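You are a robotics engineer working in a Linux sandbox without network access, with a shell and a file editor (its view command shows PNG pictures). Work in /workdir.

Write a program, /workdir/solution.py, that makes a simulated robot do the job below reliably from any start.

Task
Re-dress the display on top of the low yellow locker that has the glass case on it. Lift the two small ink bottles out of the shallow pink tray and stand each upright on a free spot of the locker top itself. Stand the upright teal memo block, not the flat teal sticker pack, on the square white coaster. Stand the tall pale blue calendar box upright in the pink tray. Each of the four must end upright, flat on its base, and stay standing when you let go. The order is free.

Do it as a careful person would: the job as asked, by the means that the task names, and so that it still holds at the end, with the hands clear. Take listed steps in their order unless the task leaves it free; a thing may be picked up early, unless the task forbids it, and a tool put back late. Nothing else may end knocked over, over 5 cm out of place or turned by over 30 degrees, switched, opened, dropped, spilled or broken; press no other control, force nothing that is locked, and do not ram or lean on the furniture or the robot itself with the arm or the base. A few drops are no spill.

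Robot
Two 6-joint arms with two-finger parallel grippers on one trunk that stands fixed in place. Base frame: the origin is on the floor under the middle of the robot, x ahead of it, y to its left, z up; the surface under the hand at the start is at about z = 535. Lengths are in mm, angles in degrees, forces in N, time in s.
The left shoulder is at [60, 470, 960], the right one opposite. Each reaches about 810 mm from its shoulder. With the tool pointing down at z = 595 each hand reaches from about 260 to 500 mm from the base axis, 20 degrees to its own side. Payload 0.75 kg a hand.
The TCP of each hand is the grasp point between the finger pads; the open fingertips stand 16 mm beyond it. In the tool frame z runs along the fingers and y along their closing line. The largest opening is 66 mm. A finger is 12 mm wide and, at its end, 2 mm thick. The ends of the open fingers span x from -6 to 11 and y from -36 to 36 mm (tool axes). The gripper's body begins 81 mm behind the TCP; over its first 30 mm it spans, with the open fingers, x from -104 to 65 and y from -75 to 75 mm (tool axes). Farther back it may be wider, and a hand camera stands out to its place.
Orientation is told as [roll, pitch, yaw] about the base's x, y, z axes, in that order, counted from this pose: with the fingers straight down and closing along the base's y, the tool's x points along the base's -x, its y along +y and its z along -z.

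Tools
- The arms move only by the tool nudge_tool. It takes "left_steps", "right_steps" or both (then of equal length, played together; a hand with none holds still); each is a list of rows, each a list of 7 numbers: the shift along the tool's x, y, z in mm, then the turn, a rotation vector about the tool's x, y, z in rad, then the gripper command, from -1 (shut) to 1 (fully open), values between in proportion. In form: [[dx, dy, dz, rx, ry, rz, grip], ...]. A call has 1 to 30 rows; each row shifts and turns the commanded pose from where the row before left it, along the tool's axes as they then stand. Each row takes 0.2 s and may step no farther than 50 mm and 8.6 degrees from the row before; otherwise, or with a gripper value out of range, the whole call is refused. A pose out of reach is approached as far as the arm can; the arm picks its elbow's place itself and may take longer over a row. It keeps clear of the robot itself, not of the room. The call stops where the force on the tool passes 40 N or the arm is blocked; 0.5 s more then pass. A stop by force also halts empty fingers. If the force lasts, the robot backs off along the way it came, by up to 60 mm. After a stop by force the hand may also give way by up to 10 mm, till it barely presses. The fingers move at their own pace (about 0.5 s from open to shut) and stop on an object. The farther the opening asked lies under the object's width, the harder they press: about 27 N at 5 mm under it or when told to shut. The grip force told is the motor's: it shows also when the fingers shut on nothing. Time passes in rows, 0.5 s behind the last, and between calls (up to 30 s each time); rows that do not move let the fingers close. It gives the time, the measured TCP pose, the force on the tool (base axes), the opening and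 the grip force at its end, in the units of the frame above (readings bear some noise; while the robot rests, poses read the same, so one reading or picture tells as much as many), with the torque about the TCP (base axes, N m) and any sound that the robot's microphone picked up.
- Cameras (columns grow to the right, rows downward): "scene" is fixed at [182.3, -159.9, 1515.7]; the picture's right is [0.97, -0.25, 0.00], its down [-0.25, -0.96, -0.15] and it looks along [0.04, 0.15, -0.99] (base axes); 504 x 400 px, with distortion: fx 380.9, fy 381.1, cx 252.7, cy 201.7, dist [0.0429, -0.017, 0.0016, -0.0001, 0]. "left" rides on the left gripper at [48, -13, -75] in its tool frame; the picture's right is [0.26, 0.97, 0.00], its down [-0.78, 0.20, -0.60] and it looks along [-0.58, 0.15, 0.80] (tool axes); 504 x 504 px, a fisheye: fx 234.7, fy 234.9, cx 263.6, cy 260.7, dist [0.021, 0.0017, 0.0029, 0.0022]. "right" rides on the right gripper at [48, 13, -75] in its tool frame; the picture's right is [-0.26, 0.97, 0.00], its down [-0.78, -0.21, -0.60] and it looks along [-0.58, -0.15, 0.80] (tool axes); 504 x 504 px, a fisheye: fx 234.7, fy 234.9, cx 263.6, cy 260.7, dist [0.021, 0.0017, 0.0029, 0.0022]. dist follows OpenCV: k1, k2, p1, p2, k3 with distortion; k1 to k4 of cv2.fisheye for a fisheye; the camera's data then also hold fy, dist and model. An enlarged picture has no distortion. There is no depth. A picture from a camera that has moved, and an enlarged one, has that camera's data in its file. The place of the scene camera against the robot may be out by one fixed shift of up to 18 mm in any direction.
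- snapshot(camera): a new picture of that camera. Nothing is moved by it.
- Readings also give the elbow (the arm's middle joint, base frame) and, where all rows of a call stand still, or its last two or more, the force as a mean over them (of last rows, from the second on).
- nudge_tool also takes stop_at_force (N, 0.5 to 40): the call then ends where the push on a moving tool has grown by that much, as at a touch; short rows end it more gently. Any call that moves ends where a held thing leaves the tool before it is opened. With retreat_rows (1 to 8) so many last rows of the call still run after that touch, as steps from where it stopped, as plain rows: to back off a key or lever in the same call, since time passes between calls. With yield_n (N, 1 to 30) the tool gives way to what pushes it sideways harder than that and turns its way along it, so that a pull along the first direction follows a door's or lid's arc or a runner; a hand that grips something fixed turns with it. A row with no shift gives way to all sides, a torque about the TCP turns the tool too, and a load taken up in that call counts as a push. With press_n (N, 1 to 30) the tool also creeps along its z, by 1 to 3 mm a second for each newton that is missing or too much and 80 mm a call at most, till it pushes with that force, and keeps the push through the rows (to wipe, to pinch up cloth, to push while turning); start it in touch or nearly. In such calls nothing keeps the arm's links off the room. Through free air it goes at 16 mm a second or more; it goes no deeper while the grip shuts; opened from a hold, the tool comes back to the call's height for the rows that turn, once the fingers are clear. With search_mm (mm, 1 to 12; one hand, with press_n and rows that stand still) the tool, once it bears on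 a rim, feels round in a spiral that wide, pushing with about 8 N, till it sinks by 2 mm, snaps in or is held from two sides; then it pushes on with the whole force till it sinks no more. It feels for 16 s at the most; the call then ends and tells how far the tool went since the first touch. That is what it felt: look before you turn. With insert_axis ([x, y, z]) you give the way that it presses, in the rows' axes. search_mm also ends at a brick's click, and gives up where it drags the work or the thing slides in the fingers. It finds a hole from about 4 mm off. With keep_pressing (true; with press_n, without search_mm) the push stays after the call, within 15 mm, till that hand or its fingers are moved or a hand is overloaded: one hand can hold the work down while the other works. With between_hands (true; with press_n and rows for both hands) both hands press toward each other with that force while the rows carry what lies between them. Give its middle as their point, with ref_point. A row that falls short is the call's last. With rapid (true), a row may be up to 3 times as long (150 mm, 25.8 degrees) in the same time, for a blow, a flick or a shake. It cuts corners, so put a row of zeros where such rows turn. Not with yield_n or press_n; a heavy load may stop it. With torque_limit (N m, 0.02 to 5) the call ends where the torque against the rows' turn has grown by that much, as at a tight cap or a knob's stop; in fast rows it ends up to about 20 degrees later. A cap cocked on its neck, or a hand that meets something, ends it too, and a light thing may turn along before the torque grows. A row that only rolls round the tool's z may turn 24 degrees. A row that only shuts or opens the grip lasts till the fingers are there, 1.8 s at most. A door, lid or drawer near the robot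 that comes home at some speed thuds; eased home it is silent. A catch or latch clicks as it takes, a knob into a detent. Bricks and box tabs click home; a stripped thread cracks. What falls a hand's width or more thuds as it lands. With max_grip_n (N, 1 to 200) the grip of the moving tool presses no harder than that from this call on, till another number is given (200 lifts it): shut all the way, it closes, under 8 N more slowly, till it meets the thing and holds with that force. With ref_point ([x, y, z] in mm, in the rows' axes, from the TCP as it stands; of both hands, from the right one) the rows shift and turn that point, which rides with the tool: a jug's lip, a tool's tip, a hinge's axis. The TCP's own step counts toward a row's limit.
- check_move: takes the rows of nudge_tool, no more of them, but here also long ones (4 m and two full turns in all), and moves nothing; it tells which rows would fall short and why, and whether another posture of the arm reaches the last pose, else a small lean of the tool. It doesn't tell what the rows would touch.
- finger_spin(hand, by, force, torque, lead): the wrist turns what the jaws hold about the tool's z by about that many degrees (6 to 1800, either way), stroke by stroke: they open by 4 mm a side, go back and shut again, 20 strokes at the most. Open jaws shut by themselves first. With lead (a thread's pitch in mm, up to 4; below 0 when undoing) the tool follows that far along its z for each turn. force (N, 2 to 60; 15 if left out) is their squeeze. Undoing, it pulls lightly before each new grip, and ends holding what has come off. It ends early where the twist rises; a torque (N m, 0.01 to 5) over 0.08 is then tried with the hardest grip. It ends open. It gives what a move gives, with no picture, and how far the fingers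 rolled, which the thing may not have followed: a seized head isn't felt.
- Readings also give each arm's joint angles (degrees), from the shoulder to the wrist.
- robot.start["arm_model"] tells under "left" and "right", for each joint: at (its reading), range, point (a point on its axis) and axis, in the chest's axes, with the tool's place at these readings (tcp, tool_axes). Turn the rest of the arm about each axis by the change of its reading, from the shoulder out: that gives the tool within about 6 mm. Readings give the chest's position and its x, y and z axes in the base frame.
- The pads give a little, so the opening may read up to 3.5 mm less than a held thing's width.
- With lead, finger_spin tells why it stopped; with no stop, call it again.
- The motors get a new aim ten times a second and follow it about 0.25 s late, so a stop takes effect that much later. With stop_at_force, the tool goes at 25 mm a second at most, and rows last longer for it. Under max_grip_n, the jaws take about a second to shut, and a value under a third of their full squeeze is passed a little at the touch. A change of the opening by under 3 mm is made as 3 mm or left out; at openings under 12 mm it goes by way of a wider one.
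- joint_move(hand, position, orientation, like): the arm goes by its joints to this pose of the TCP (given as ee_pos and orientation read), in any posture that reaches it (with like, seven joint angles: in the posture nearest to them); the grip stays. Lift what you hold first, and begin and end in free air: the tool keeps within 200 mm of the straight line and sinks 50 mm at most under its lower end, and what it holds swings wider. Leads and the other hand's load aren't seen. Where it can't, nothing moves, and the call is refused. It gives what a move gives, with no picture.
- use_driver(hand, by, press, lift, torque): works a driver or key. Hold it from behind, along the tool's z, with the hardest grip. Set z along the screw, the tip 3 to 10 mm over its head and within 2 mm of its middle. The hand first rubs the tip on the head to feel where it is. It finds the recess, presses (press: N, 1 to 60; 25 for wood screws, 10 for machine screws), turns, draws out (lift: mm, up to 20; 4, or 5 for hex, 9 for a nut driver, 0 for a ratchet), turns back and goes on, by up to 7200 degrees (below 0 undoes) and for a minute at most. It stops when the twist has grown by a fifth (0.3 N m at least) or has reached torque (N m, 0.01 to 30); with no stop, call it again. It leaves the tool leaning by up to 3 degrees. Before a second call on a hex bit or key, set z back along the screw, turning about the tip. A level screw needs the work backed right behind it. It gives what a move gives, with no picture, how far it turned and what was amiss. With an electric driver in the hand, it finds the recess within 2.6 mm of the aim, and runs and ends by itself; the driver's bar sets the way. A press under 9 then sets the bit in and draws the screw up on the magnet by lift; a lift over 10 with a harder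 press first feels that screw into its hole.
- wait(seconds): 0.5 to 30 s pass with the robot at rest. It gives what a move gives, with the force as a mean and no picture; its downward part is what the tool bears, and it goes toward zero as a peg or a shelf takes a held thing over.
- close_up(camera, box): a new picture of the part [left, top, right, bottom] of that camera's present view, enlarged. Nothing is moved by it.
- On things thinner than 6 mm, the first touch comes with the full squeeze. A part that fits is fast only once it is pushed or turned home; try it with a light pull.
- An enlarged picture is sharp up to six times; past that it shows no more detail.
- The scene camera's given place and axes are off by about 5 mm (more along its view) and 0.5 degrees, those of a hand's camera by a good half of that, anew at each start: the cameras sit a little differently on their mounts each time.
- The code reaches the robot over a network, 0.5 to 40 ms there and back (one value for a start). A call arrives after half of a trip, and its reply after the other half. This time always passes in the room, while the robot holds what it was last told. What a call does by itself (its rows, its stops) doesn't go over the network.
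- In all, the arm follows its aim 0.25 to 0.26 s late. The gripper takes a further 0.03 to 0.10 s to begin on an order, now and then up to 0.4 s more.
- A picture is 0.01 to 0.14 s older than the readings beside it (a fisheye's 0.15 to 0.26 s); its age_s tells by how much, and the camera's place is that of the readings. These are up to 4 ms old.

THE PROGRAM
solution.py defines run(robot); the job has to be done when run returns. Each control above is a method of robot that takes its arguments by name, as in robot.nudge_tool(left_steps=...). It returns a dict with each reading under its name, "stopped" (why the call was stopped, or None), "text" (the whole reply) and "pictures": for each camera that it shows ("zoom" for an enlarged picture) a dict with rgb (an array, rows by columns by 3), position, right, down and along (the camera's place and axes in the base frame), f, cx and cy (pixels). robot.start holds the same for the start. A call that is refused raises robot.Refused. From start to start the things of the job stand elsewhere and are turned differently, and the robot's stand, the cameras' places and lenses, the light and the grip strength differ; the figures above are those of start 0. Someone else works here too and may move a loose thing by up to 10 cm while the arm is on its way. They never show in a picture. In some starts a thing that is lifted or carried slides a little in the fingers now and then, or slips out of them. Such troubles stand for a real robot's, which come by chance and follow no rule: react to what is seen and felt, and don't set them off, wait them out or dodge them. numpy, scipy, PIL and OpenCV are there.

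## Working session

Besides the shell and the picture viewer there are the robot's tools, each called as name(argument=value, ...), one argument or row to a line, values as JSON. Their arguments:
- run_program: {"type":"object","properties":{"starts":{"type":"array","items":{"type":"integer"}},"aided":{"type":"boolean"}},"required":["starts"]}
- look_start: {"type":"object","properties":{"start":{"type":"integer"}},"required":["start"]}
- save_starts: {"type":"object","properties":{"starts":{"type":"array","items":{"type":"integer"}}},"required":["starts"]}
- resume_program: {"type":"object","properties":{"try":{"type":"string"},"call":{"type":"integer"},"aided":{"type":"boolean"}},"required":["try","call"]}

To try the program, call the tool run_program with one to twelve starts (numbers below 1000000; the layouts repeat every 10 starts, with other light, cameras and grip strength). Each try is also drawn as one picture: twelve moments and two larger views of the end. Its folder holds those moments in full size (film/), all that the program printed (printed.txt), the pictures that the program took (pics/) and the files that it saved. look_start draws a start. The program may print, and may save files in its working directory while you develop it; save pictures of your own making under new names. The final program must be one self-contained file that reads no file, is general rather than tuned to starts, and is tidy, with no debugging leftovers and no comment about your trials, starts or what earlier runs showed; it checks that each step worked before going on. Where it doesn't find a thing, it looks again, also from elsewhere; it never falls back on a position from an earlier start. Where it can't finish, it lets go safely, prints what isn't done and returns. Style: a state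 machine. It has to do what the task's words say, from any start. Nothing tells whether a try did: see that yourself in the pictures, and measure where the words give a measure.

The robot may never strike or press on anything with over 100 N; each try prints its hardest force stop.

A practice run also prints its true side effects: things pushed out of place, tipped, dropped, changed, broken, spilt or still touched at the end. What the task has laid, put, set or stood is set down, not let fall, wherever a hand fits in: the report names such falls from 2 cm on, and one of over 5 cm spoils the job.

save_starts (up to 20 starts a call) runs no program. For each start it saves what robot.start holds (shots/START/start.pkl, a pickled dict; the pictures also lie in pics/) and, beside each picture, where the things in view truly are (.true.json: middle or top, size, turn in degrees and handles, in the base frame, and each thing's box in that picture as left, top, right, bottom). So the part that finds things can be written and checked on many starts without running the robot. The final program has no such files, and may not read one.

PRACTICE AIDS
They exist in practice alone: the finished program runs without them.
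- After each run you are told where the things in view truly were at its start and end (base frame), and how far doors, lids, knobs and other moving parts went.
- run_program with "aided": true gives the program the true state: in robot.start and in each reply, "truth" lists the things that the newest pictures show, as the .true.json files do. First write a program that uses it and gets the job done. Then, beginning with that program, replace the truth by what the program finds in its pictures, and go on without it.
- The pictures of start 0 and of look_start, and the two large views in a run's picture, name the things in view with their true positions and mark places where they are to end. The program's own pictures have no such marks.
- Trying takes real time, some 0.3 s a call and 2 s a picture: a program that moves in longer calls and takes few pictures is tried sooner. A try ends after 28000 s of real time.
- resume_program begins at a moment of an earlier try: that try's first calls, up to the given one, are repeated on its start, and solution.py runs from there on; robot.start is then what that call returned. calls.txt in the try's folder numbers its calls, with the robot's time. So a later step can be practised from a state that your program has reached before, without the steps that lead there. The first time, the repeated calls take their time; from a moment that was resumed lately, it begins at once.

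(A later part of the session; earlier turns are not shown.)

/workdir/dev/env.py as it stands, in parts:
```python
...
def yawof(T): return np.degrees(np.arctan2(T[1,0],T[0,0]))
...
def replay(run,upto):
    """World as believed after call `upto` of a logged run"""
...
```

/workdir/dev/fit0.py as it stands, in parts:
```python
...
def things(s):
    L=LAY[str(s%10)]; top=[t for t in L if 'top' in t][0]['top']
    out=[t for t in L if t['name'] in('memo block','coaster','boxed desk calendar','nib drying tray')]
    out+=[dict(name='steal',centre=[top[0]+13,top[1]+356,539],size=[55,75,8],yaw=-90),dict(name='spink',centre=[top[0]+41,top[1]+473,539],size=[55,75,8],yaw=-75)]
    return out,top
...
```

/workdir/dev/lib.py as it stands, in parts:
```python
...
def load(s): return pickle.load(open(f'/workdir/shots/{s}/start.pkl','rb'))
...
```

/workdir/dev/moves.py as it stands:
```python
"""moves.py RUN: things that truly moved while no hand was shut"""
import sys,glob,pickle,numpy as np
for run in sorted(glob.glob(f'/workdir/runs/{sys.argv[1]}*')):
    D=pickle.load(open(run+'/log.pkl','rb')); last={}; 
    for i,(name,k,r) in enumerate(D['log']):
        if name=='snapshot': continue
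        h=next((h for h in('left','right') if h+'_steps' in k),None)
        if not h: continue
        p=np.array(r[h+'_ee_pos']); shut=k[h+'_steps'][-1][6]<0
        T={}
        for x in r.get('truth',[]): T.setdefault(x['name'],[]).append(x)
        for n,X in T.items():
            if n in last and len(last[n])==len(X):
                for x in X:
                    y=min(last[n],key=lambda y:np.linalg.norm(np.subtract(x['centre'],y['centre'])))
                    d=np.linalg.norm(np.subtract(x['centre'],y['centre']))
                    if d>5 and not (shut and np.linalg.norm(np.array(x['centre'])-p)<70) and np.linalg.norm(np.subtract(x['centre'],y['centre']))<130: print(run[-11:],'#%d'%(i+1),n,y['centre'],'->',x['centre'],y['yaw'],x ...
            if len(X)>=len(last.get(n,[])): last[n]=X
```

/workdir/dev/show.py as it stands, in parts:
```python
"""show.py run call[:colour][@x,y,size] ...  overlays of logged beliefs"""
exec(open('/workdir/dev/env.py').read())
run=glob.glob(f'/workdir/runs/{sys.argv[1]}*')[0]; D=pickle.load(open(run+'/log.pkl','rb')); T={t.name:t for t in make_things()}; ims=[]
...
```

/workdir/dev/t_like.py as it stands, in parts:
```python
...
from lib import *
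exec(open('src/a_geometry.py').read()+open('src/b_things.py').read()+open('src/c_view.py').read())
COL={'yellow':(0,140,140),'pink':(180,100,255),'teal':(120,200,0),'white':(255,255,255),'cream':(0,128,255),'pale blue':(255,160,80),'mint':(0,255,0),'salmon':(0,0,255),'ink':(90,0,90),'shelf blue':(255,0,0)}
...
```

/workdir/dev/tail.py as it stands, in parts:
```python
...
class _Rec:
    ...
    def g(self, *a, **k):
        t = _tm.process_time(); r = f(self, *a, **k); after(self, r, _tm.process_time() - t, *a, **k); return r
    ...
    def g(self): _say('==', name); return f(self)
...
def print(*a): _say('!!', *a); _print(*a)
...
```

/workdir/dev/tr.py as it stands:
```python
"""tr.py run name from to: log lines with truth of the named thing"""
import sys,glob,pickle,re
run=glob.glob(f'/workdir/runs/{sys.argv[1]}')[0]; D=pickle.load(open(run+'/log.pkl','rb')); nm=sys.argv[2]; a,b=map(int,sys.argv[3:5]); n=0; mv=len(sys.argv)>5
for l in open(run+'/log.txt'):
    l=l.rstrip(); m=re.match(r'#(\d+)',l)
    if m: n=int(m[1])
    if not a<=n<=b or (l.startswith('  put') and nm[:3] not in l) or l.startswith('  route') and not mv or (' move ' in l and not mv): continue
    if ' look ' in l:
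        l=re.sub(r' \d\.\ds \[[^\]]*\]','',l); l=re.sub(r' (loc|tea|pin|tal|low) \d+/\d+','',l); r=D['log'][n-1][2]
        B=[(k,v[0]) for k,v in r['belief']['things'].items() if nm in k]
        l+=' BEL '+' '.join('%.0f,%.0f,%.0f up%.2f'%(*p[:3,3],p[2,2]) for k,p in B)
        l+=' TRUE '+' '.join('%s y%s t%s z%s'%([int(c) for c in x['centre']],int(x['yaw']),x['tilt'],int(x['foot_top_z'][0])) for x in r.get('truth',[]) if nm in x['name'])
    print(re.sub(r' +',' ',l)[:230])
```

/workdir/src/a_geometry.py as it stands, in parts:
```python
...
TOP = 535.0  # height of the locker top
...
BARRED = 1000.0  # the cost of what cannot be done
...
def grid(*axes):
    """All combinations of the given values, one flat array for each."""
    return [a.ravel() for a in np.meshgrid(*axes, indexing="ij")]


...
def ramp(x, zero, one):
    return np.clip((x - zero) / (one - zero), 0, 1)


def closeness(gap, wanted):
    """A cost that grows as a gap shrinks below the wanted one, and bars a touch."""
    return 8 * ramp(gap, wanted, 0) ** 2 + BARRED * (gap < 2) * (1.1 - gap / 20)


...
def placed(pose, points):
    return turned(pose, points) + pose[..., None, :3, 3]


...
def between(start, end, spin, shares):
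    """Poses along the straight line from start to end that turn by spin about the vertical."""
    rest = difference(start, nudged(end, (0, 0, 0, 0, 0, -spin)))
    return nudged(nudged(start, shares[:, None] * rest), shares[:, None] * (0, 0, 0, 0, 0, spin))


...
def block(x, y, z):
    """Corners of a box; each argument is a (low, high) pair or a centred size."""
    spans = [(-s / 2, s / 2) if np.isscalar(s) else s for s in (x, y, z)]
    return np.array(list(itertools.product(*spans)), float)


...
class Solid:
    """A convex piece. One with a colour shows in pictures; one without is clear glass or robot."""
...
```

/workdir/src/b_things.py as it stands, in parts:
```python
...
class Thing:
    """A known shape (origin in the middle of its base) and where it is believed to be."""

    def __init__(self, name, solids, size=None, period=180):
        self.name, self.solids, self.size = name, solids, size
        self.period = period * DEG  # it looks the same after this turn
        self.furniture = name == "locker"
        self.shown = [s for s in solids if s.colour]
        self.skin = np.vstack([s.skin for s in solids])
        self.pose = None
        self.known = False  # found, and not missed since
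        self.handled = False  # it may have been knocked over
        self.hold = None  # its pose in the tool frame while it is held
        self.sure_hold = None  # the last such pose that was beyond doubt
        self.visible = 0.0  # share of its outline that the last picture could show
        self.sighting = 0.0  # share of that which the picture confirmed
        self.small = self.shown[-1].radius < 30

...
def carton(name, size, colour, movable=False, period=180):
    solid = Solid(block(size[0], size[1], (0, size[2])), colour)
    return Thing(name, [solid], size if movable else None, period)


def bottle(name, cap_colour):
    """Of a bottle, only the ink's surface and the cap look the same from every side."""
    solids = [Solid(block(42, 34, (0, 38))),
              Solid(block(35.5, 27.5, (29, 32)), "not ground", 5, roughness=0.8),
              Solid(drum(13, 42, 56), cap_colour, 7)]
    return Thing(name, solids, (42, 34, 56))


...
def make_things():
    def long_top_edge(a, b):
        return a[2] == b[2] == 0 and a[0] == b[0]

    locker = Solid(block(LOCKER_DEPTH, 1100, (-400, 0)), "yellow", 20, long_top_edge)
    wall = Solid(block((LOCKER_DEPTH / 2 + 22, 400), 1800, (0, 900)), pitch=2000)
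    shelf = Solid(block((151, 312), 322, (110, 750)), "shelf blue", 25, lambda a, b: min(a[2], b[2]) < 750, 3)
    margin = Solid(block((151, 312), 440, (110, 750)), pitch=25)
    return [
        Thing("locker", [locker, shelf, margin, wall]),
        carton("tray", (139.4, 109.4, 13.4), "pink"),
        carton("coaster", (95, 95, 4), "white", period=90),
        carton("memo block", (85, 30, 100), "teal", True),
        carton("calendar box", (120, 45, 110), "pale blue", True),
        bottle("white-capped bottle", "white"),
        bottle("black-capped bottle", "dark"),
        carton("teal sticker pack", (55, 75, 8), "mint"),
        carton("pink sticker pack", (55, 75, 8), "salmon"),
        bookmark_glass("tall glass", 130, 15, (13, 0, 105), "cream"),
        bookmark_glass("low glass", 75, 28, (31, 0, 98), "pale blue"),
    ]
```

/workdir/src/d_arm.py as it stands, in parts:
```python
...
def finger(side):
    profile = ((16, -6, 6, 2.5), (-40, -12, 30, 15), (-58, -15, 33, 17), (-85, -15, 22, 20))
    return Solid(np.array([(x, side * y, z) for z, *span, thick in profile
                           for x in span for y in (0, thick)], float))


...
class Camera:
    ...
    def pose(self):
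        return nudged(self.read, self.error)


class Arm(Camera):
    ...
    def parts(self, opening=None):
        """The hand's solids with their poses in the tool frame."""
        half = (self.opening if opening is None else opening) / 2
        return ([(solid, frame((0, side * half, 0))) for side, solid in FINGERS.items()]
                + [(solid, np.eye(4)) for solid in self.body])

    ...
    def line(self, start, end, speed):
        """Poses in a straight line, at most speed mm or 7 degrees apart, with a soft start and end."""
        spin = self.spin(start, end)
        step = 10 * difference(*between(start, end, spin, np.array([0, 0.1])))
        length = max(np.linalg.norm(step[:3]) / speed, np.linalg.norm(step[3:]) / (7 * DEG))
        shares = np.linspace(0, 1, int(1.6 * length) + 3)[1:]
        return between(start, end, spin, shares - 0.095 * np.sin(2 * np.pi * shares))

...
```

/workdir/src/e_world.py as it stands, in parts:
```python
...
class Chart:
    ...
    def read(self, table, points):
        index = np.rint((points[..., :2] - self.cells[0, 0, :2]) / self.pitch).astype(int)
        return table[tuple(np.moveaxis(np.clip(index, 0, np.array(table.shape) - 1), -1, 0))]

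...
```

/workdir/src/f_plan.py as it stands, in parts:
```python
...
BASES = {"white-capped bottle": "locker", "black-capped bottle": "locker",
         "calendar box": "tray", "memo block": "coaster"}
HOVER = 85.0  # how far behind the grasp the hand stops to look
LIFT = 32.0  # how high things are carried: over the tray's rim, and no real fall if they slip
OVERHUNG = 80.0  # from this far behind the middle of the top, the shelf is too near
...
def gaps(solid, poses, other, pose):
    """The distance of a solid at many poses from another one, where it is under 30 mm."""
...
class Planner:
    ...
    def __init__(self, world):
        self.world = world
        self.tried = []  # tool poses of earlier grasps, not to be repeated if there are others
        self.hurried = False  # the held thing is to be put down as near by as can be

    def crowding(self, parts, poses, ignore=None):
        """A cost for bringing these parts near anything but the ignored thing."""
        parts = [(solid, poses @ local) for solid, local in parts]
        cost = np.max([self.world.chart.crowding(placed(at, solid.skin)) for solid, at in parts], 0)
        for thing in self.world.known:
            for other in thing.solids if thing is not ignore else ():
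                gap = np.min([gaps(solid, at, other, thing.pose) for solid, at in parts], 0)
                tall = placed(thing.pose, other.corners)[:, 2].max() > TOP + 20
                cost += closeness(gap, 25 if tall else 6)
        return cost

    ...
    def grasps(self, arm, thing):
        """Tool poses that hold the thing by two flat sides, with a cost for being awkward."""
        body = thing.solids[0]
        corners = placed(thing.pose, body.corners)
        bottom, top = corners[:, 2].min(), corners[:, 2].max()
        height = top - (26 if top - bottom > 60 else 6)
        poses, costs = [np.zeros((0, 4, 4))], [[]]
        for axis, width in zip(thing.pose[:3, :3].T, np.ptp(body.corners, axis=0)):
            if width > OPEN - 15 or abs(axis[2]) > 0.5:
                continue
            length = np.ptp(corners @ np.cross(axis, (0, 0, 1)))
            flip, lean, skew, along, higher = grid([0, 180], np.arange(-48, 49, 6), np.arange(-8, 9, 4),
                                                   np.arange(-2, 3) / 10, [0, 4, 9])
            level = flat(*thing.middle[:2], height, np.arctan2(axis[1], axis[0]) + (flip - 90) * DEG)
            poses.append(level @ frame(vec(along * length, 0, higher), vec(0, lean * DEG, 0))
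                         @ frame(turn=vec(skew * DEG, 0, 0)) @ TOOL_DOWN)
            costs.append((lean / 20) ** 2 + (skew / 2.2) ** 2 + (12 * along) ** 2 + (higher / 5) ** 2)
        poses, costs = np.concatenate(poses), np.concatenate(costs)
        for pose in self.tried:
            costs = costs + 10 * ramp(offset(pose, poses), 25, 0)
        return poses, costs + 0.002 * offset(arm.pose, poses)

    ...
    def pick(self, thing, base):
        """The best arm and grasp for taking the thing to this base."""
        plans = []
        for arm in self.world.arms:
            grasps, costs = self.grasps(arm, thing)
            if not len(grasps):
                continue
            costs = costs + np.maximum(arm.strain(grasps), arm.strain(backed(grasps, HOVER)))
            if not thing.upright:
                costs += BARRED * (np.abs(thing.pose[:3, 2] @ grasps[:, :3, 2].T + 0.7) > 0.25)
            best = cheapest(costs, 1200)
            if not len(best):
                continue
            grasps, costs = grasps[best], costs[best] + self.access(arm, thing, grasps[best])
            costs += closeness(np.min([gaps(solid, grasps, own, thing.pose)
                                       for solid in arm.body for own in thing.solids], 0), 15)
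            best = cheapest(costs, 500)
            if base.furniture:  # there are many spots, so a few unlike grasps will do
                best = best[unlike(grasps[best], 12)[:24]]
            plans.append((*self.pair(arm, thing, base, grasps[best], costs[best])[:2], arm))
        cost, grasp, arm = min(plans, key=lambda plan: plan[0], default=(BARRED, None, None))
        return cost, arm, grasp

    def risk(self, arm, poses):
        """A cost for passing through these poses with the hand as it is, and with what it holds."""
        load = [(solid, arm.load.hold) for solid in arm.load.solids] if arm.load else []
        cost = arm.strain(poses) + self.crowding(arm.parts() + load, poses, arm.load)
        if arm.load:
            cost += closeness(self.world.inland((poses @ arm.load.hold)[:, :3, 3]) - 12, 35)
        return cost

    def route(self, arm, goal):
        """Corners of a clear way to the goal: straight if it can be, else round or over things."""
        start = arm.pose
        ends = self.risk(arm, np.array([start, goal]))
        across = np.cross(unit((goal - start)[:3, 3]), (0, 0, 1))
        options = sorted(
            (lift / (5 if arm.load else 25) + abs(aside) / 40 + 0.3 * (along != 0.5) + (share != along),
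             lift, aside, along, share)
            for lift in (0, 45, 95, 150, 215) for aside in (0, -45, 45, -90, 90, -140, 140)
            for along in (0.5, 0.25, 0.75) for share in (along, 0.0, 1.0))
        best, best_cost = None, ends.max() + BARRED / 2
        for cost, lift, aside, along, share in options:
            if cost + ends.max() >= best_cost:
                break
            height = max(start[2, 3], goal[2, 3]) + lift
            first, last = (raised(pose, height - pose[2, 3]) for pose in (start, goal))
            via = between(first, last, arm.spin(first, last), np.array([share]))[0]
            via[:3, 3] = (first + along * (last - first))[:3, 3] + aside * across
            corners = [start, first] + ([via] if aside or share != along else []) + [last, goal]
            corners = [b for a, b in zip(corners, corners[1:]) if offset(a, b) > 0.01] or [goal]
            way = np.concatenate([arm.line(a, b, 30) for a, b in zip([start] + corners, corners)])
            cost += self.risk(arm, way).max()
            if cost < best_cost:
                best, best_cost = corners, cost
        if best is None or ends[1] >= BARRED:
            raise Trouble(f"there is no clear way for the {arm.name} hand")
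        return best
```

```bash
cd /workdir && export OMP_NUM_THREADS=1 OPENBLAS_NUM_THREADS=1; sed -i "s/for x in r.get('truth',\[\]): T.setdefault/for x in [x for x in r.get('truth',[]) if 'centre' in x]: T.setdefault/" dev/moves.py; python3 dev/moves.py 01 | cut -c1-190
```

```text
/010_start0 #153 ink bottle [504.0, -298.0, 563.0] -> [519.0, -299.0, 563.0] 168.0 167.0 0 hand [ 453. -292.  568.] False
010_start14 #7 display glass [540.0, -24.0, 573.0] -> [510.0, 85.0, 600.0] 0.0 0.0 0 hand [341. 155. 786.] False
010_start14 #69 enamel pin box [420.0, -630.0, 546.0] -> [500.0, -630.0, 556.0] -96.0 -93.0 0 hand [ 422. -326.  607.] True
010_start14 #71 enamel pin box [410.0, -440.0, 554.0] -> [440.0, -530.0, 571.0] -91.0 -85.0 0 hand [ 412. -326.  602.] True
010_start14 #94 candy pouch [655.0, -212.0, 750.0] -> [721.0, -217.0, 750.0] -91.0 -91.0 0 hand [ 408. -314.  666.] False
/010_start2 #58 enamel pin box [420.0, -630.0, 546.0] -> [500.0, -630.0, 556.0] -96.0 -93.0 0 hand [ 484. -341.  600.] True
/010_start3 #102 memo block [400.0, 66.0, 593.0] -> [400.0, 62.0, 589.0] -92.0 -93.0 0 hand [403.  62. 623.] False
/010_start5 #109 ink bottle [294.0, -338.0, 569.0] -> [294.0, -333.0, 563.0] -90.0 -89.0 0 hand [ 290. -337.  573.] False
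/010_start6 #76 sticker pack [411.0, 283.0, 539.0] -> [383.0, 166.0, 539.0] -75.0 -90.0 0 hand [280. -20. 610.] True
/010_start6 #93 ink bottle [277.0, -19.0, 570.0] -> [278.0, -16.0, 563.0] -119.0 -120.0 0 hand [280. -24. 584.] False
/010_start9 #7 display glass [540.0, -24.0, 573.0] -> [510.0, 85.0, 600.0] 0.0 0.0 0 hand [341. 153. 785.] False
/010_start9 #7 sticker pack [461.0, 333.0, 539.0] -> [433.0, 216.0, 539.0] -75.0 -90.0 0 hand [341. 153. 785.] False
/010_start9 #9 sticker pack [433.0, 216.0, 539.0] -> [461.0, 333.0, 539.0] -90.0 -75.0 0 hand [303. 441. 846.] False
/010_start9 #125 ink bottle [423.0, -296.0, 567.0] -> [421.0, -293.0, 563.0] -89.0 -85.0 0 hand [ 422. -299.  570.] False
/010_start9 #130 candy pouch [654.0, -84.0, 750.0] -> [721.0, -79.0, 750.0] -89.0 -94.0 0 hand [ 526. -182.  672.] False
/010_start9 #144 nib drying tray [352.0, -67.0, 542.0] -> [338.0, -50.0, 542.0] -160.0 -162.0 0 hand [358. -96. 661.] True
/010_start9 #155 boxed desk calendar [395.0, -100.0, 593.0] -> [396.0, -105.0, 592.0] 18.0 18.0 7 hand [359. -92. 658.] False
/010_start9 #156 boxed desk calendar [396.0, -105.0, 592.0] -> [398.0, -112.0, 590.0] 18.0 17.0 0 hand [ 318. -101.  747.] False
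/010_start9 #183 boxed desk calendar [347.0, -43.0, 604.0] -> [348.0, -42.0, 599.0] 18.0 17.0 5 hand [339. -41. 644.] False
011_start10 #33 ink bottle [435.0, -183.0, 594.0] -> [448.0, -284.0, 552.0] 179.0 -166.0 90 hand [ 450. -233.  606.] True
011_start10 #94 ink bottle [289.0, -41.0, 565.0] -> [286.0, -45.0, 563.0] -165.0 -168.0 0 hand [280. -57. 550.] False
011_start10 #95 ink bottle [286.0, -45.0, 563.0] -> [281.0, -49.0, 563.0] -168.0 -169.0 0 hand [273. -71. 642.] False
011_start10 #162 memo block [434.0, 152.0, 624.0] -> [497.0, 126.0, 550.0] 56.0 63.0 90 hand [408. 146. 675.] True
011_start12 #26 sticker pack [461.0, 333.0, 539.0] -> [433.0, 216.0, 539.0] -75.0 -90.0 0 hand [378. -69. 604.] True
011_start12 #130 sticker pack [433.0, 216.0, 539.0] -> [461.0, 333.0, 539.0] -90.0 -75.0 0 hand [ 316. -460.  848.] False
/011_start5 #28 boxed desk calendar [360.0, -225.0, 590.0] -> [358.0, -233.0, 590.0] 147.0 139.0 0 hand [ 462. -249.  599.] True
/011_start5 #99 candy pouch [605.0, -212.0, 750.0] -> [671.0, -217.0, 750.0] -91.0 -91.0 0 hand [ 436. -243.  693.] True
/011_start9 #9 sticker pack [461.0, 333.0, 539.0] -> [433.0, 216.0, 539.0] -75.0 -90.0 0 hand [368. -54. 624.] False
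/011_start9 #85 enamel pin box [420.0, -630.0, 546.0] -> [500.0, -630.0, 556.0] -96.0 -93.0 0 hand [ 336. -337.  601.] True
/011_start9 #108 candy pouch [654.0, -84.0, 750.0] -> [721.0, -79.0, 750.0] -89.0 -94.0 0 hand [ 527. -182.  669.] False
/011_start9 #148 sticker pack [433.0, 216.0, 539.0] -> [461.0, 333.0, 539.0] -90.0 -75.0 0 hand [ 294. -456.  848.] False
/011_start9 #149 sticker pack [461.0, 333.0, 539.0] -> [433.0, 216.0, 539.0] -75.0 -90.0 0 hand [495. 233. 843.] False
```

```bash
cd /workdir && export OMP_NUM_THREADS=1 OPENBLAS_NUM_THREADS=1; python3 dev/tr.py 011_start5 cal 8 34 m | cut -c1-220; python3 - <<'E'
import pickle
D=pickle.load(open('runs/011_start5/log.pkl','rb'))
for i in range(8,36):
    n,k,r=D['log'][i]
    if n!='snapshot': print(i+1,r.get('time'),r.get('right_ee_pos'),r.get('right_orientation'),[(x['centre'],x['yaw'],x['tilt']) for x in r.get('truth',[]) if x['name'].startswith('boxed')])
E
```

```text
#8 move r 12 [362.7 -87.3 622.7] err [ 1.4 -1.2 1.6 -0.1 -0. -0.1] F [ -9.7 -10.7 9.1] w 65.9
#9 move r 2 [362.7 -87.3 622.7] err [-0.1 0.7 0.2 0.1 -0. -0. ] F [-6.7 -8.3 8.8] w 65.9
#10 look r tra 97/80 coa 100/15 cal 84/38 whi 68/72 bla 100/42 BEL 350,-215,535 up1.00 TRUE [360, -225, 590] y147 t0 z535
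#11 move r 8 [367.8 -87.4 574.9] err [-0.5 -0.5 -1.4 0. -0.2 0.3] F [ -9.6 -11.3 11.5] w 65.9
#12 move r 2 [367.8 -87.4 574.9] err [ 0.2 -0.4 0.1 -0.3 0.1 0.1] F [-5.6 -6.8 -2. ] w 65.9
#13 look r tra 100/34 cal 63/22 whi 93/68 bla 91/27 BEL 350,-215,535 up1.00 TRUE [360, -225, 590] y147 t0 z535
== take
== lift
#15 move r 5 [368.5 -87. 604.2] err [-0.1 -0.4 -3.7 -0.1 -0.1 -0.1] F [ 9.8 11.5 -15.6] w 41.3
#16 move r 2 [368.5 -87. 604.2] err [-0.8 0.3 1.1 0.2 0.1 -0.1] F [ 9.1 11.2 -15.1] w 41.3
#17 move r 2 [368.5 -87. 604.2] err [-0.6 -1. 0.7 -0.2 0.2 0.1] F [-3.8 -4.2 5.2] w 41.3
#18 move r 2 [368.5 -87. 604.2] err [ 1.2 0.9 1.1 0.1 -0. 0. ] F [-11.2 -13.8 8.6] w 41.3
#19 look r tra 100/43 cal 80/30 whi 90/68 bla 94/40 hold [ 3.5 -1.9 36.5 -124.5 -124.2 6.2] BEL 350,-215,535 up1.00 TRUE [360, -225, 590] y147 t0 z535
== carry
 route 1.1s [ 455. -194. 605.] [ 456. -332. 605.] [ 456. -332. 604.]
#20 move r 7 [ 390.6 -112.7 605.5] err [-0.1 -0.5 -0.2 0. 0.2 0.3] F [-6.5 -6.3 7.4] w 41.3
#21 look r tra 100/50 cal 75/32 whi 92/59 bla 87/36 hold [ 3.2 -2. 36.5 -124.6 -124.3 6. ] BEL 350,-215,535 up1.00 TRUE [360, -225, 590] y147 t0 z535
#22 move r 7 [ 412.1 -139.7 605.5] err [-1.2 1.5 -0.3 0.4 -0.1 0.1] F [-12.7 -12.4 7.3] w 41.3
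#23 look r tra 100/45 cal 100/30 whi 100/63 hold [ 3. -2.1 36.5 -124.6 -124.4 5.6] BEL 349,-215,535 up1.00 TRUE [360, -225, 590] y147 t0 z535
#24 move r 7 [ 433.5 -166.7 605.5] err [-0.5 -1.7 -0.4 -0.2 -0.1 -0.1] F [-14.3 -11.4 9.4] w 41.3
#25 look r tra 100/41 cal 100/30 whi 100/63 hold [ 3.6 -2.3 40.9 -124.6 -124.5 5.3] BEL 349,-215,535 up1.00 TRUE [360, -225, 590] y147 t0 z535
#26 move r 7 [ 455. -193.8 605.5] err [ 1.2 2.8 1.1 -0.1 -0. 0. ] F [-15.1 -9.9 8.7] w 41.3
#27 look r tra 100/43 cal 87/32 whi 95/50 hold [ 3.4 -2.2 41.5 -124.5 -124.6 5.4] BEL 349,-215,535 up1.00 TRUE [360, -225, 590] y147 t0 z535
#28 move r 7 [ 455.3 -239.8 605.5] err [-0.5 0.8 -3.1 -0. 0.5 -0.3] F [ 14.2 9.3 -14.5] w 41.3
#29 look r tra 100/16 cal 35/34 whi 95/50 hold [ 3.1 -2.2 41.8 -124.5 -124.7 5.5] BEL 350,-215,535 up1.00 TRUE [358, -233, 590] y139 t0 z535
#30 move r 7 [ 455.6 -285.8 605.5] err [ 2.9 0.8 1.4 0.3 -0.1 -0.1] F [ 13.5 7.1 -13.8] w 41.3
 put calendar box [ 349.6 -214.8 535. ] yaw 147 up 1.00
 put calendar box [ 350. -215. 535.] yaw 136 up 1.00
 put calendar box [ 340. -220. 535.] yaw 152 up 1.00
#31 look r cal 21/38 whi 91/54 hold [ 2.9 -2.2 42. -124.5 -124.8 5.5] BEL 350,-215,535 up1.00 TRUE [358, -233, 590] y139 t0 z535
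#32 move r 7 [ 455.9 -331.8 605.5] err [-0.1 1.5 1.1 0.3 -0.3 -0. ] F [ 13.3 4.4 -13.8] w 41.3
#33 look r cal 64/34 whi 95/47 hold [ 3. -2.1 41.9 -124.6 -124.8 5.5] BEL 349,-215,535 up1.00 TRUE [358, -233, 590] y139 t0 z535
#34 move r 3 [ 455.9 -331.8 603.6] err [ 1.3 0.2 1.2 0.2 0.1 -0.1] F [4.2 2.4 1.9] w 41.3
9 31.0 [373.3, -96.9, 620.6] [2.2, -5.2, 0.0] [([360.0, -225.0, 590.0], 147.0, 0)]
11 35.1 [378.2, -98.7, 571.4] [2.0, -5.7, -0.3] [([360.0, -225.0, 590.0], 147.0, 0)]
12 36.5 [378.9, -98.6, 572.9] [1.7, -5.4, -0.5] [([360.0, -225.0, 590.0], 147.0, 0)]
14 38.3 [379.7, -98.1, 573.6] [1.8, -5.5, -0.9] [([360.0, -225.0, 590.0], 147.0, 0)]
15 40.2 [379.6, -98.5, 598.0] [1.7, -5.6, -1.0] [([360.0, -225.0, 590.0], 147.0, 0)]
16 41.6 [378.9, -97.8, 602.8] [2.0, -5.4, -1.0] [([360.0, -225.0, 590.0], 147.0, 0)]
17 42.9 [379.1, -99.1, 602.4] [1.6, -5.3, -0.8] [([360.0, -225.0, 590.0], 147.0, 0)]
18 44.2 [380.9, -97.2, 602.8] [1.9, -5.5, -0.9] [([360.0, -225.0, 590.0], 147.0, 0)]
20 48.2 [402.2, -124.3, 602.5] [1.5, -4.6, -23.0] [([360.0, -225.0, 590.0], 147.0, 0)]
22 50.8 [420.9, -149.7, 602.1] [1.2, -3.9, -45.6] [([360.0, -225.0, 590.0], 147.0, 0)]
24 53.5 [441.9, -179.3, 602.1] [0.2, -3.8, -68.1] [([360.0, -225.0, 590.0], 147.0, 0)]
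26 56.4 [464.6, -201.9, 603.9] [-0.6, -3.6, -90.3] [([360.0, -225.0, 590.0], 147.0, 0)]
28 58.9 [462.2, -249.2, 599.0] [-0.7, -3.3, -90.4] [([358.0, -233.0, 590.0], 139.0, 0)]
30 61.5 [467.1, -296.0, 604.1] [-0.2, -2.6, -90.0] [([358.0, -233.0, 590.0], 139.0, 0)]
32 64.9 [464.9, -344.2, 605.2] [-0.1, -2.6, -89.6] [([358.0, -233.0, 590.0], 139.0, 0)]
34 66.7 [465.3, -352.6, 603.3] [0.1, -2.8, -89.1] [([358.0, -233.0, 590.0], 139.0, 0)]
36 68.3 [462.8, -355.3, 606.7] [0.1, -2.6, -88.9] [([358.0, -233.0, 590.0], 139.0, 0)]
```

```bash
cd /workdir && export OMP_NUM_THREADS=1 OPENBLAS_NUM_THREADS=1; cat > dev/v.py <<'E'
exec(open('/workdir/dev/env.py').read())
w=replay('011_start5',27); a=w.arms[1]; p0=a.pose.copy()
w2=replay('011_start5',29); p1=w2.arms[1].pose
c=w.things['calendar box']; print(c.pose[:3,3],yawof(c.pose),p0[:3,3],p1[:3,3], w.things['tray'].pose[:3,3])
P=between(p0,p1,0,np.linspace(0,1,10))
for s,l in a.parts(): print(gaps(s,P@l,c.solids[0],c.pose))
E
python3 dev/v.py; python3 dev/show.py 011_start5 27 29 31
```

```text
[ 349.3 -214.5  535.1] 147.23828828211836 [ 456.2 -191.7  607.3] [ 452.6 -238.1  601.5] [332.7 -87.  535.5]
[27.2 22.6 18.6 14.6 10.5  6.   5.9  5.8  5.4  5. ]
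[57.8 53.3 48.7 46.4 45.8 46.  46.3 46.3 46.2 45.3]
[41.6 40.4 39.2 38.5 37.8 37.1 36.4 35.7 34.7 33.5]
[41.5 40.9 40.2 39.5 38.9 38.2 37.5 36.9 36.2 35.6]
[46.  45.2 44.  43.  42.1 40.9 39.8 38.6 37.9 37. ]
[87.7 83.2 78.7 74.1 69.6 65.  60.5 56.  51.4 46.9]
```

View /workdir/view/o.png

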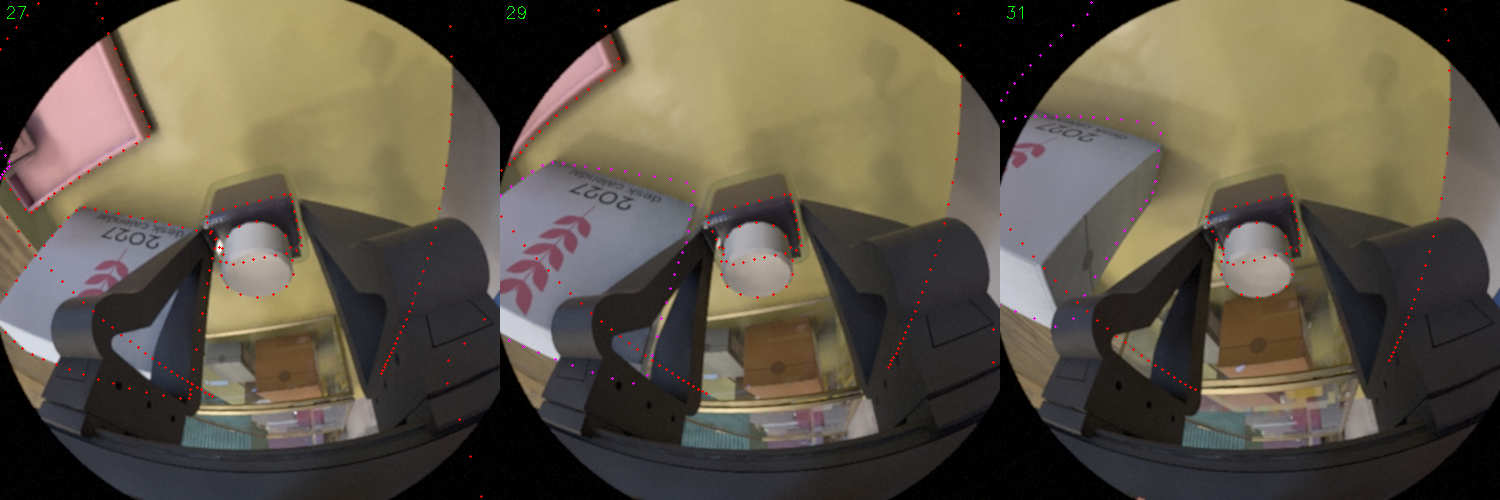

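```bash
cd /workdir && export OMP_NUM_THREADS=1 OPENBLAS_NUM_THREADS=1; cat dev/t_map.py; cat dev/t_plan.py | head -40; cat dev/lib.py | head -30
```

```text
src=open('/workdir/dev/t_plan.py').read().split("if __name__")[0]; exec(src)
ims=[]
def px(p): return (int((380-p[1])*.55+0),int((660-p[0])*.55))
for s in range(10):
    w=world(s); P=Planner(w); im=np.full((260,520,3),255,np.uint8)
    for t in w.known:
        for so in t.solids[:2] if not t.small else t.solids[:1]:
            h=cv2.convexHull(np.array([px(p) for p in placed(t.pose,so.corners)],np.int32)); cv2.polylines(im,[h],True,(0,0,0) if t.top>TOP+20 else (200,120,200),1)
    for c in Chart.cells[::2,::2][w.chart.to_clutter[::2,::2]==0]: cv2.circle(im,px(c),0,(128,128,128))
    for n,col in zip(BASES,((0,0,255),(255,0,0),(0,160,0),(160,160,0))):
        t,b=w.things[n],w.things[BASES[n]]; cost,arm,g=P.pick(t,b)
        if cost>=BARRED: continue
        arm.read=g; arm.opening=40; w.attach(arm,t); arm.read=raised(g,LIFT); w.refresh()
        goal=P.pair(arm,t,b,arm.pose[None],np.zeros(1))[2]; end=goal@inverse(t.hold); r=P.route(arm,raised(end,LIFT))
        cv2.polylines(im,[np.array([px((c@t.hold)[:3,3]) for c in [g]+r])],False,col,1); cv2.circle(im,px(goal[:3,3]),10,col,1)
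        cv2.putText(im,'%s%d z%d'%(arm.name[0],cost,max(c[2,3] for c in r)-end[2,3]),(5+100*list(BASES).index(n),252),0,.45,col,1)
        arm.read=end; w.detach(arm); arm.read=backed(end,100); arm.opening=66
    cv2.putText(im,str(s),(5,15),0,.5,(0,0,0),1); ims.append(im)
sheet(ims,3)
exec(open('/workdir/dev/env.py').read())
def world(s):
    st=load(s); w=World(Fake(st)); L=LAY[str(s%10)]; top=[t for t in L if 'top' in t][0]['top']; nb=0
    for x in L:
        n=NAMES.get(x['name'])
        if n=='bottle': n=('white','black')[nb]+'-capped bottle'; nb+=1
        if n: w.put(w.things[n],flat(*x['centre'][:2],x['foot_top_z'][0],x['yaw']*DEG))
    for n,c in (('teal sticker pack',(13,356)),('pink sticker pack',(41,473)),('tall glass',(90,225)),('low glass',(120,116)),('locker',(40,-7))):
        w.put(w.things[n],flat(top[0]+c[0],top[1]+c[1],TOP,0))
    C=Chart.cells; free=(C[...,1]>top[1]-240)|(np.abs(C[...,0]-top[0]-40)>105)
    w.chart.to_clutter=4*cv2.distanceTransform(free.astype(np.uint8),cv2.DIST_L2,3); w.chart.to_doubt=w.chart.to_clutter; w.chart.to_unknown=w.chart.to_clutter*0+999
    for a in w.arms: a.read=frame((300,450*a.side,850))@TOOL_DOWN
    return w
if __name__=='__main__':
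  for s in range(10):
    w=world(s); P=Planner(w); out=[]
    for n in BASES:
        t,b=w.things[n],w.things[BASES[n]]; t0=time.time(); cost,arm,g=P.pick(t,b)
        if cost>=BARRED: out.append(n[:3]+' NONE'); continue
        r1=P.route(arm,backed(g,HOVER+40)); arm.read=g; arm.opening=40; w.attach(arm,t); arm.read=raised(g,LIFT); w.refresh()
        goal=P.pair(arm,t,b,arm.pose[None],np.zeros(1))[2]; end=goal@inverse(t.hold)
        r2=P.route(arm,raised(end,LIFT)); arm.read=end; w.detach(arm); arm.read=backed(end,100); arm.opening=66
        h=inverse(t.pose)@end
        out.append('%s %s c%.0f lean%.0f skew%.0f r%d,%d z%d %.0fs'%(n[:3],arm.name[0],cost,np.degrees(np.arccos(-g[2,2])),np.degrees(np.arcsin(g[2,1])),len(r1),len(r2),max(c[2,3] for c in r2)-end[2,3],time.time()-t0)+(' %s'%goal[:2,3] if b.furniture else ''))
    print(s,' | '.join(out))
import json,pickle,numpy as np,cv2,glob,os
from scipy.spatial.transform import Rotation as Rot
def Rz(a):
    c,s=np.cos(a),np.sin(a); return np.array([[c,-s,0],[s,c,0],[0,0,1.]])
def camR(p):
    R=np.array([p['right'],p['down'],p['along']],float).T
    u,_,v=np.linalg.svd(R); return u@v
def proj(p,P,R=None,t=None):
    R=camR(p) if R is None else R; t=np.array(p['position']) if t is None else t
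    q=(np.asarray(P,float)-t)@R
    m=p.get('model'); fy=p.get('fy',p['f'])
    if m=='fisheye':
        r=np.hypot(q[...,0],q[...,1])+1e-12; th=np.arctan2(r,q[...,2]); k=p['dist']
        d=th*(1+k[0]*th**2+k[1]*th**4+k[2]*th**6+k[3]*th**8)
        x,y=q[...,0]/r*d,q[...,1]/r*d
    else:
        x,y=q[...,0]/q[...,2],q[...,1]/q[...,2]
        if m=='radial':
            k1,k2,p1,p2,k3=p['dist']; r2=x*x+y*y; g=1+k1*r2+k2*r2**2+k3*r2**3
            x,y=x*g+2*p1*x*y+p2*(r2+2*x*x),y*g+p1*(r2+2*y*y)+2*p2*x*y
    return np.stack([x*p['f']+p['cx'],y*fy+p['cy']],-1)
def boxedges(c,s,yaw):
    V=np.array([[i,j,k] for i in(-.5,.5) for j in(-.5,.5) for k in(-.5,.5)])*s
    V=V@Rz(np.radians(yaw)).T+c
    return [(V[a],V[b]) for a in range(8) for b in range(a) if bin(a^b).count('1')==1]
def truth(s):
    th={}
    for c in ['scene','left','right']:
        for t in json.load(open(f'/workdir/shots/{s}/pics/000_{c}.true.json'))['things']:
            th[(t['name'],tuple(t.get('centre',t.get('top'))))]=t
```

```bash
cd /workdir && export OMP_NUM_THREADS=1 OPENBLAS_NUM_THREADS=1; python3 dev/t_map.py
```

```text
(no output)
```

View /workdir/view/o.png

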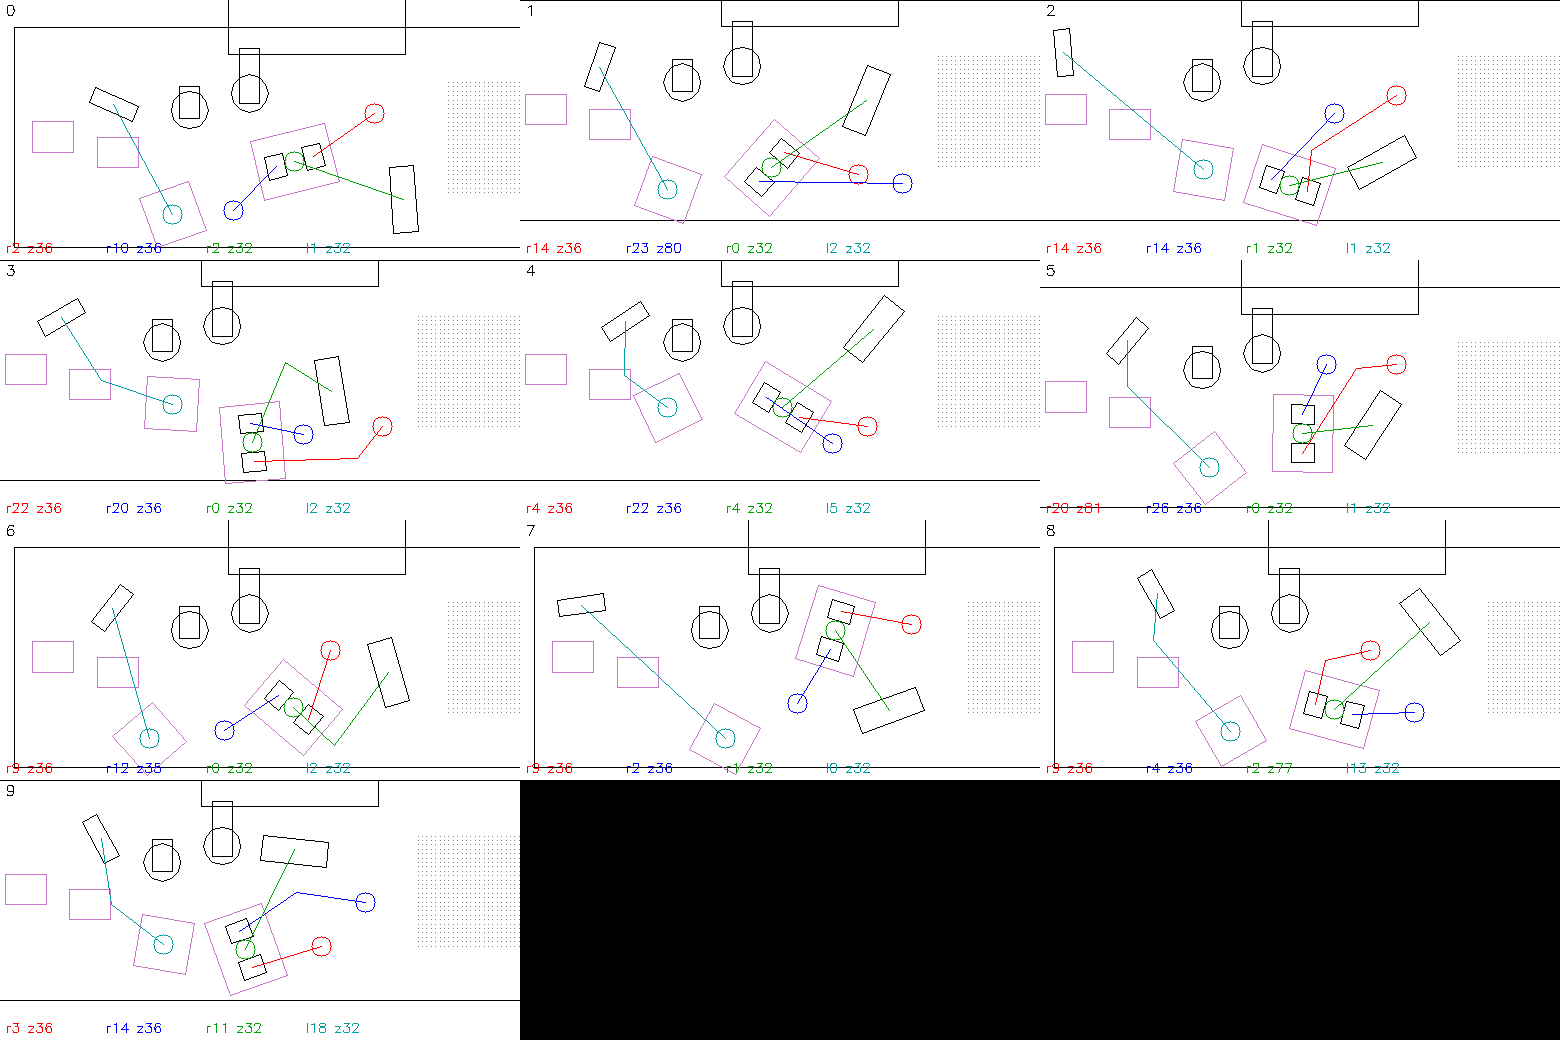

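```bash
cd /workdir && export OMP_NUM_THREADS=1 OPENBLAS_NUM_THREADS=1; cp -r src dev/src_011; python3 - <<'E'
import pickle
D=pickle.load(open('runs/011_start10/log.pkl','rb'))
for x in D['log'][-1][2]['truth']:
    if x['name'] in('ink bottle','memo block','nib drying tray'): print(x)
import json
L=json.load(open('dev/layouts.json'))
import numpy as np
for s in range(10):
    T=L[str(s)]; t=[x for x in T if x['name']=='nib drying tray'][0]; y=np.radians(t['yaw']); c,sn=np.cos(y),np.sin(y)
    print(s,[(round(c*(x['centre'][0]-t['centre'][0])+sn*(x['centre'][1]-t['centre'][1])),round(-sn*(x['centre'][0]-t['centre'][0])+c*(x['centre'][1]-t['centre'][1])),(x['yaw']-t['yaw']+180)%360-180) for x in T if x['name']=='ink bottle'])
E
```

```text
{'name': 'ink bottle', 'centre': [281.0, -49.0, 563.0], 'size': [42.0, 34.0, 56.0], 'yaw': -169.0, 'tilt': 0, 'foot_top_z': [535.0, 591.0]}
{'name': 'ink bottle', 'centre': [448.0, -284.0, 552.0], 'size': [42.0, 34.0, 56.0], 'yaw': -166.0, 'tilt': 90, 'foot_top_z': [535.0, 569.0]}
{'name': 'memo block', 'centre': [497.0, 126.0, 550.0], 'size': [85.0, 30.0, 100.0], 'yaw': 63.0, 'tilt': 90, 'foot_top_z': [535.0, 565.0]}
{'name': 'nib drying tray', 'centre': [366.0, -156.0, 542.0], 'size': [140.0, 110.0, 14.0], 'yaw': -76.0, 'tilt': 0, 'foot_top_z': [535.0, 549.0]}
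0 [(35, 1, -90.0), (-35, -1, -90.0)]
1 [(35, 0, -90.0), (-35, 0, -90.0)]
2 [(35, 0, -90.0), (-35, 0, -90.0)]
3 [(35, 0, -90.0), (-35, 0, -90.0)]
4 [(35, 0, -90.0), (-35, 0, -90.0)]
5 [(35, 1, -90.0), (-35, -1, -90.0)]
6 [(35, 1, -90.0), (-35, -1, -90.0)]
7 [(35, 0, -90.0), (-35, 0, -90.0)]
8 [(35, 0, -90.0), (-35, 0, -90.0)]
9 [(35, 0, -90.0), (-35, 0, -90.0)]
```

```bash
cd /workdir && export OMP_NUM_THREADS=1 OPENBLAS_NUM_THREADS=1; python3 - <<'E'
import re
def sub(f,a,b,n=1):
    s=open('src/'+f).read(); assert s.count(a)>=1,(f,a); open('src/'+f,'w').write(s.replace(a,b) if n==0 else s.replace(a,b,n))
sub('a_geometry.py','''    return 8 * ramp(gap, wanted, 0) ** 2 + BARRED * (gap < 2) * (1.1 - gap / 20)''',
'''    return 8 * ramp(gap, wanted, 0) ** 2 + 40 * ramp(gap, wanted / 2, 0) ** 2 + BARRED * (gap < 2) * (1.1 - gap / 20)''')
sub('b_things.py','''    def __init__(self, name, solids, size=None, period=180):
        self.name, self.solids, self.size = name, solids, size
''','''    def __init__(self, name, solids, size=None, period=180, hard=None):
        self.name, self.solids, self.size = name, solids, size
        self.hard = hard or solids  # what can be bumped into
''')
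sub('b_things.py','''        self.handled = False  # it may have been knocked over
''','''        self.handled = False  # it may have been knocked over
        self.dropped = False  # it fell, and has not been set down since
''')
sub('b_things.py','''def bottle(name, cap_colour):''','''def tray(length, width, height, wall):
    rims = [block(length, sorted((side * width / 2, side * (width / 2 - wall))), (0, height)) for side in (-1, 1)]
    rims += [block(sorted((side * length / 2, side * (length / 2 - wall))), width, (0, height)) for side in (-1, 1)]
    hard = [Solid(corners) for corners in (block(length, width, (0, wall)), *rims)]
    return Thing("tray", [Solid(block(length, width, (0, height)), "pink")], hard=hard)


def bottle(name, cap_colour):''')
sub('b_things.py','carton("tray", (139.4, 109.4, 13.4), "pink"),','tray(139.4, 109.4, 13.4, 4),')
sub('b_things.py','''    return Thing(name, solids, (42, 34, 56))''','''    return Thing(name, solids, (42, 34, 56), hard=solids[::2])''')
sub('d_arm.py','(-40, -12, 30, 15), (-58, -15, 33, 17)','(-40, -12, 30, 17), (-58, -15, 33, 19)')
sub('f_plan.py','LIFT = 32.0  # how high things are carried: over the tray\'s rim, and no real fall if they slip','LIFT = 29.0  # how high things are carried: well clear of the tray\'s rim')
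sub('f_plan.py','for other in thing.solids if thing is not ignore else ():','for other in thing.hard if thing is not ignore else ():')
sub('f_plan.py','height = top - (26 if top - bottom > 60 else 6)','height = top - (30 if top - bottom > 60 else 15)')
sub('f_plan.py','''grid([0, 180], np.arange(-48, 49, 6), np.arange(-8, 9, 4),
                                                   np.arange(-2, 3) / 10, [0, 4, 9])''','''grid([0, 180], np.arange(-48, 49, 6), np.arange(-12, 13, 4),
                                                   [-0.3, -0.15, 0, 0.15, 0.3], [0, 4, 9, 14])''')
sub('f_plan.py','for solid in arm.load.solids] if arm.load','for solid in arm.load.hard] if arm.load')
sub('f_plan.py','for solid in arm.body for own in thing.solids]','for solid in arm.body for own in thing.hard]')
sub('f_plan.py','for lift in (0, 45, 95, 150, 215) for aside in (0, -45, 45, -90, 90, -140, 140)','for lift in (0, 15, 45, 95, 150, 215) for aside in (0, -45, 45, -90, 90, -140, 140)')
E
python3 - <<'E'
import re
s=open('/workdir/dev/t_map.py').read()
s=s.replace("""cv2.putText(im,'%s%d z%d'%(arm.name[0],cost,max(c[2,3] for c in r)-end[2,3]),(5+100*list(BASES).index(n),252),0,.45,col,1)""",
"""way=np.concatenate([arm.line(a,b,10) for a,b in zip([arm.pose]+r,r)]+[[g,end]]); gap=min(gaps(so,way@l,o,x.pose).min() for so,l in arm.parts()+[(t.solids[0],t.hold)] for x in w.known if x is not t and x.top>TOP+20 for o in x.hard if placed(x.pose,o.corners)[:,2].max()>TOP+20)
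        cv2.putText(im,'%s%d z%d g%d h%d'%(arm.name[0],cost,max(c[2,3] for c in r)-end[2,3],gap,end[2,3]-goal[2,3]),(5+128*list(BASES).index(n),252),0,.42,col,1); print(s,n[:3],arm.name[0],'c%d z%d gap%d h%d lean%d %.1fs'%(cost,max(c[2,3] for c in r)-end[2,3],gap,end[2,3]-goal[2,3],np.degrees(np.arccos(-g[2,2])),time.time()-t0),end=' | ' if n[0]!='m' else '\\n')""")
s=s.replace("t,b=w.things[n],w.things[BASES[n]]; cost","t0=time.time(); t,b=w.things[n],w.things[BASES[n]]; cost")
open('/workdir/dev/t_map.py','w').write(s)
E
python3 dev/t_map.py
```

```text
0 whi r c3 z33 gap23 h23 lean0 1.2s | 0 bla r c13 z33 gap30 h27 lean6 0.9s | 0 cal r c2 z29 gap30 h80 lean17 0.4s | 0 mem l c2 z29 gap29 h74 lean6 0.5s
1 whi r c18 z33 gap17 h32 lean3 1.2s | 1 bla r c28 z78 gap19 h32 lean12 2.9s | 1 cal r c0 z29 gap21 h80 lean0 0.4s | 1 mem l c2 z29 gap30 h70 lean12 0.4s
2 whi r c18 z48 gap11 h27 lean0 2.9s | 2 bla r c19 z33 gap16 h32 lean12 0.9s | 2 cal r c1 z29 gap30 h80 lean6 0.4s | 2 mem l c1 z29 gap30 h70 lean11 0.4s
3 whi r c21 z48 gap9 h23 lean12 2.5s | 3 bla r c26 z48 gap11 h32 lean17 3.5s | 3 cal r c0 z74 gap18 h80 lean0 1.8s | 3 mem l c3 z29 gap12 h74 lean17 1.8s
4 whi r c5 z33 gap30 h26 lean6 1.0s | 4 bla r c29 z33 gap21 h37 lean17 0.6s | 4 cal r c5 z29 gap11 h80 lean12 0.7s | 4 mem l c6 z29 gap19 h74 lean23 0.5s/workdir/dev/t_map.py:17: RuntimeWarning: invalid value encountered in arccos
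  cv2.putText(im,'%s%d z%d g%d h%d'%(arm.name[0],cost,max(c[2,3] for c in r)-end[2,3],gap,end[2,3]-goal[2,3]),(5+128*list(BASES).index(n),252),0,.42,col,1); print(s,n[:3],arm.name[0],'c%d z%d gap%d h%d lean%d %.1fs'%(cost,max(c[2,3] for c in r)-end[2,3],gap,end[2,3]-goal[2,3],np.degrees(np.arccos(-g[2,2])),time.time()-t0),end=' | ' if n[0]!='m' else '\n')
Traceback (most recent call last):
  File "/workdir/dev/t_map.py", line 17, in <module>
    cv2.putText(im,'%s%d z%d g%d h%d'%(arm.name[0],cost,max(c[2,3] for c in r)-end[2,3],gap,end[2,3]-goal[2,3]),(5+128*list(BASES).index(n),252),0,.42,col,1); print(s,n[:3],arm.name[0],'c%d z%d gap%d h%d lean%d %.1fs'%(cost,max(c[2,3] for c in r)-end[2,3],gap,end[2,3]-goal[2,3],np.degrees(np.arccos(-g[2,2])),time.time()-t0),end=' | ' if n[0]!='m' else '\n')
                                                                                                                                                                                         ~~~~~~~~~~~~~~~~~~~~~~~~~~~~~~~~^~~~~~~~~~~~~~~~~~~~~~~~~~~~~~~~~~~~~~~~~~~~~~~~~~~~~~~~~~~~~~~~~~~~~~~~~~~~~~~~~~~~~~~~~~~~~~~~~~~~~~~~~~~~
ValueError: cannot convert float NaN to integer
```

```bash
cd /workdir && export OMP_NUM_THREADS=1 OPENBLAS_NUM_THREADS=1; sed -i 's/np.arccos(-g\[2,2\])/np.arccos(min(1,-g[2,2]))/' dev/t_map.py; python3 dev/t_map.py 2>&1 | tail -6
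```

```text
5 whi r c31 z78 gap7 h37 lean0 4.2s | Traceback (most recent call last):
  File "/workdir/dev/t_map.py", line 14, in <module>
    goal=P.pair(arm,t,b,arm.pose[None],np.zeros(1))[2]; end=goal@inverse(t.hold); r=P.route(arm,raised(end,LIFT))
                                                                                    ~~~~~~~^^^^^^^^^^^^^^^^^^^^^^
  File "<string>", line 1189, in route
Trouble: there is no clear way for the right hand
```

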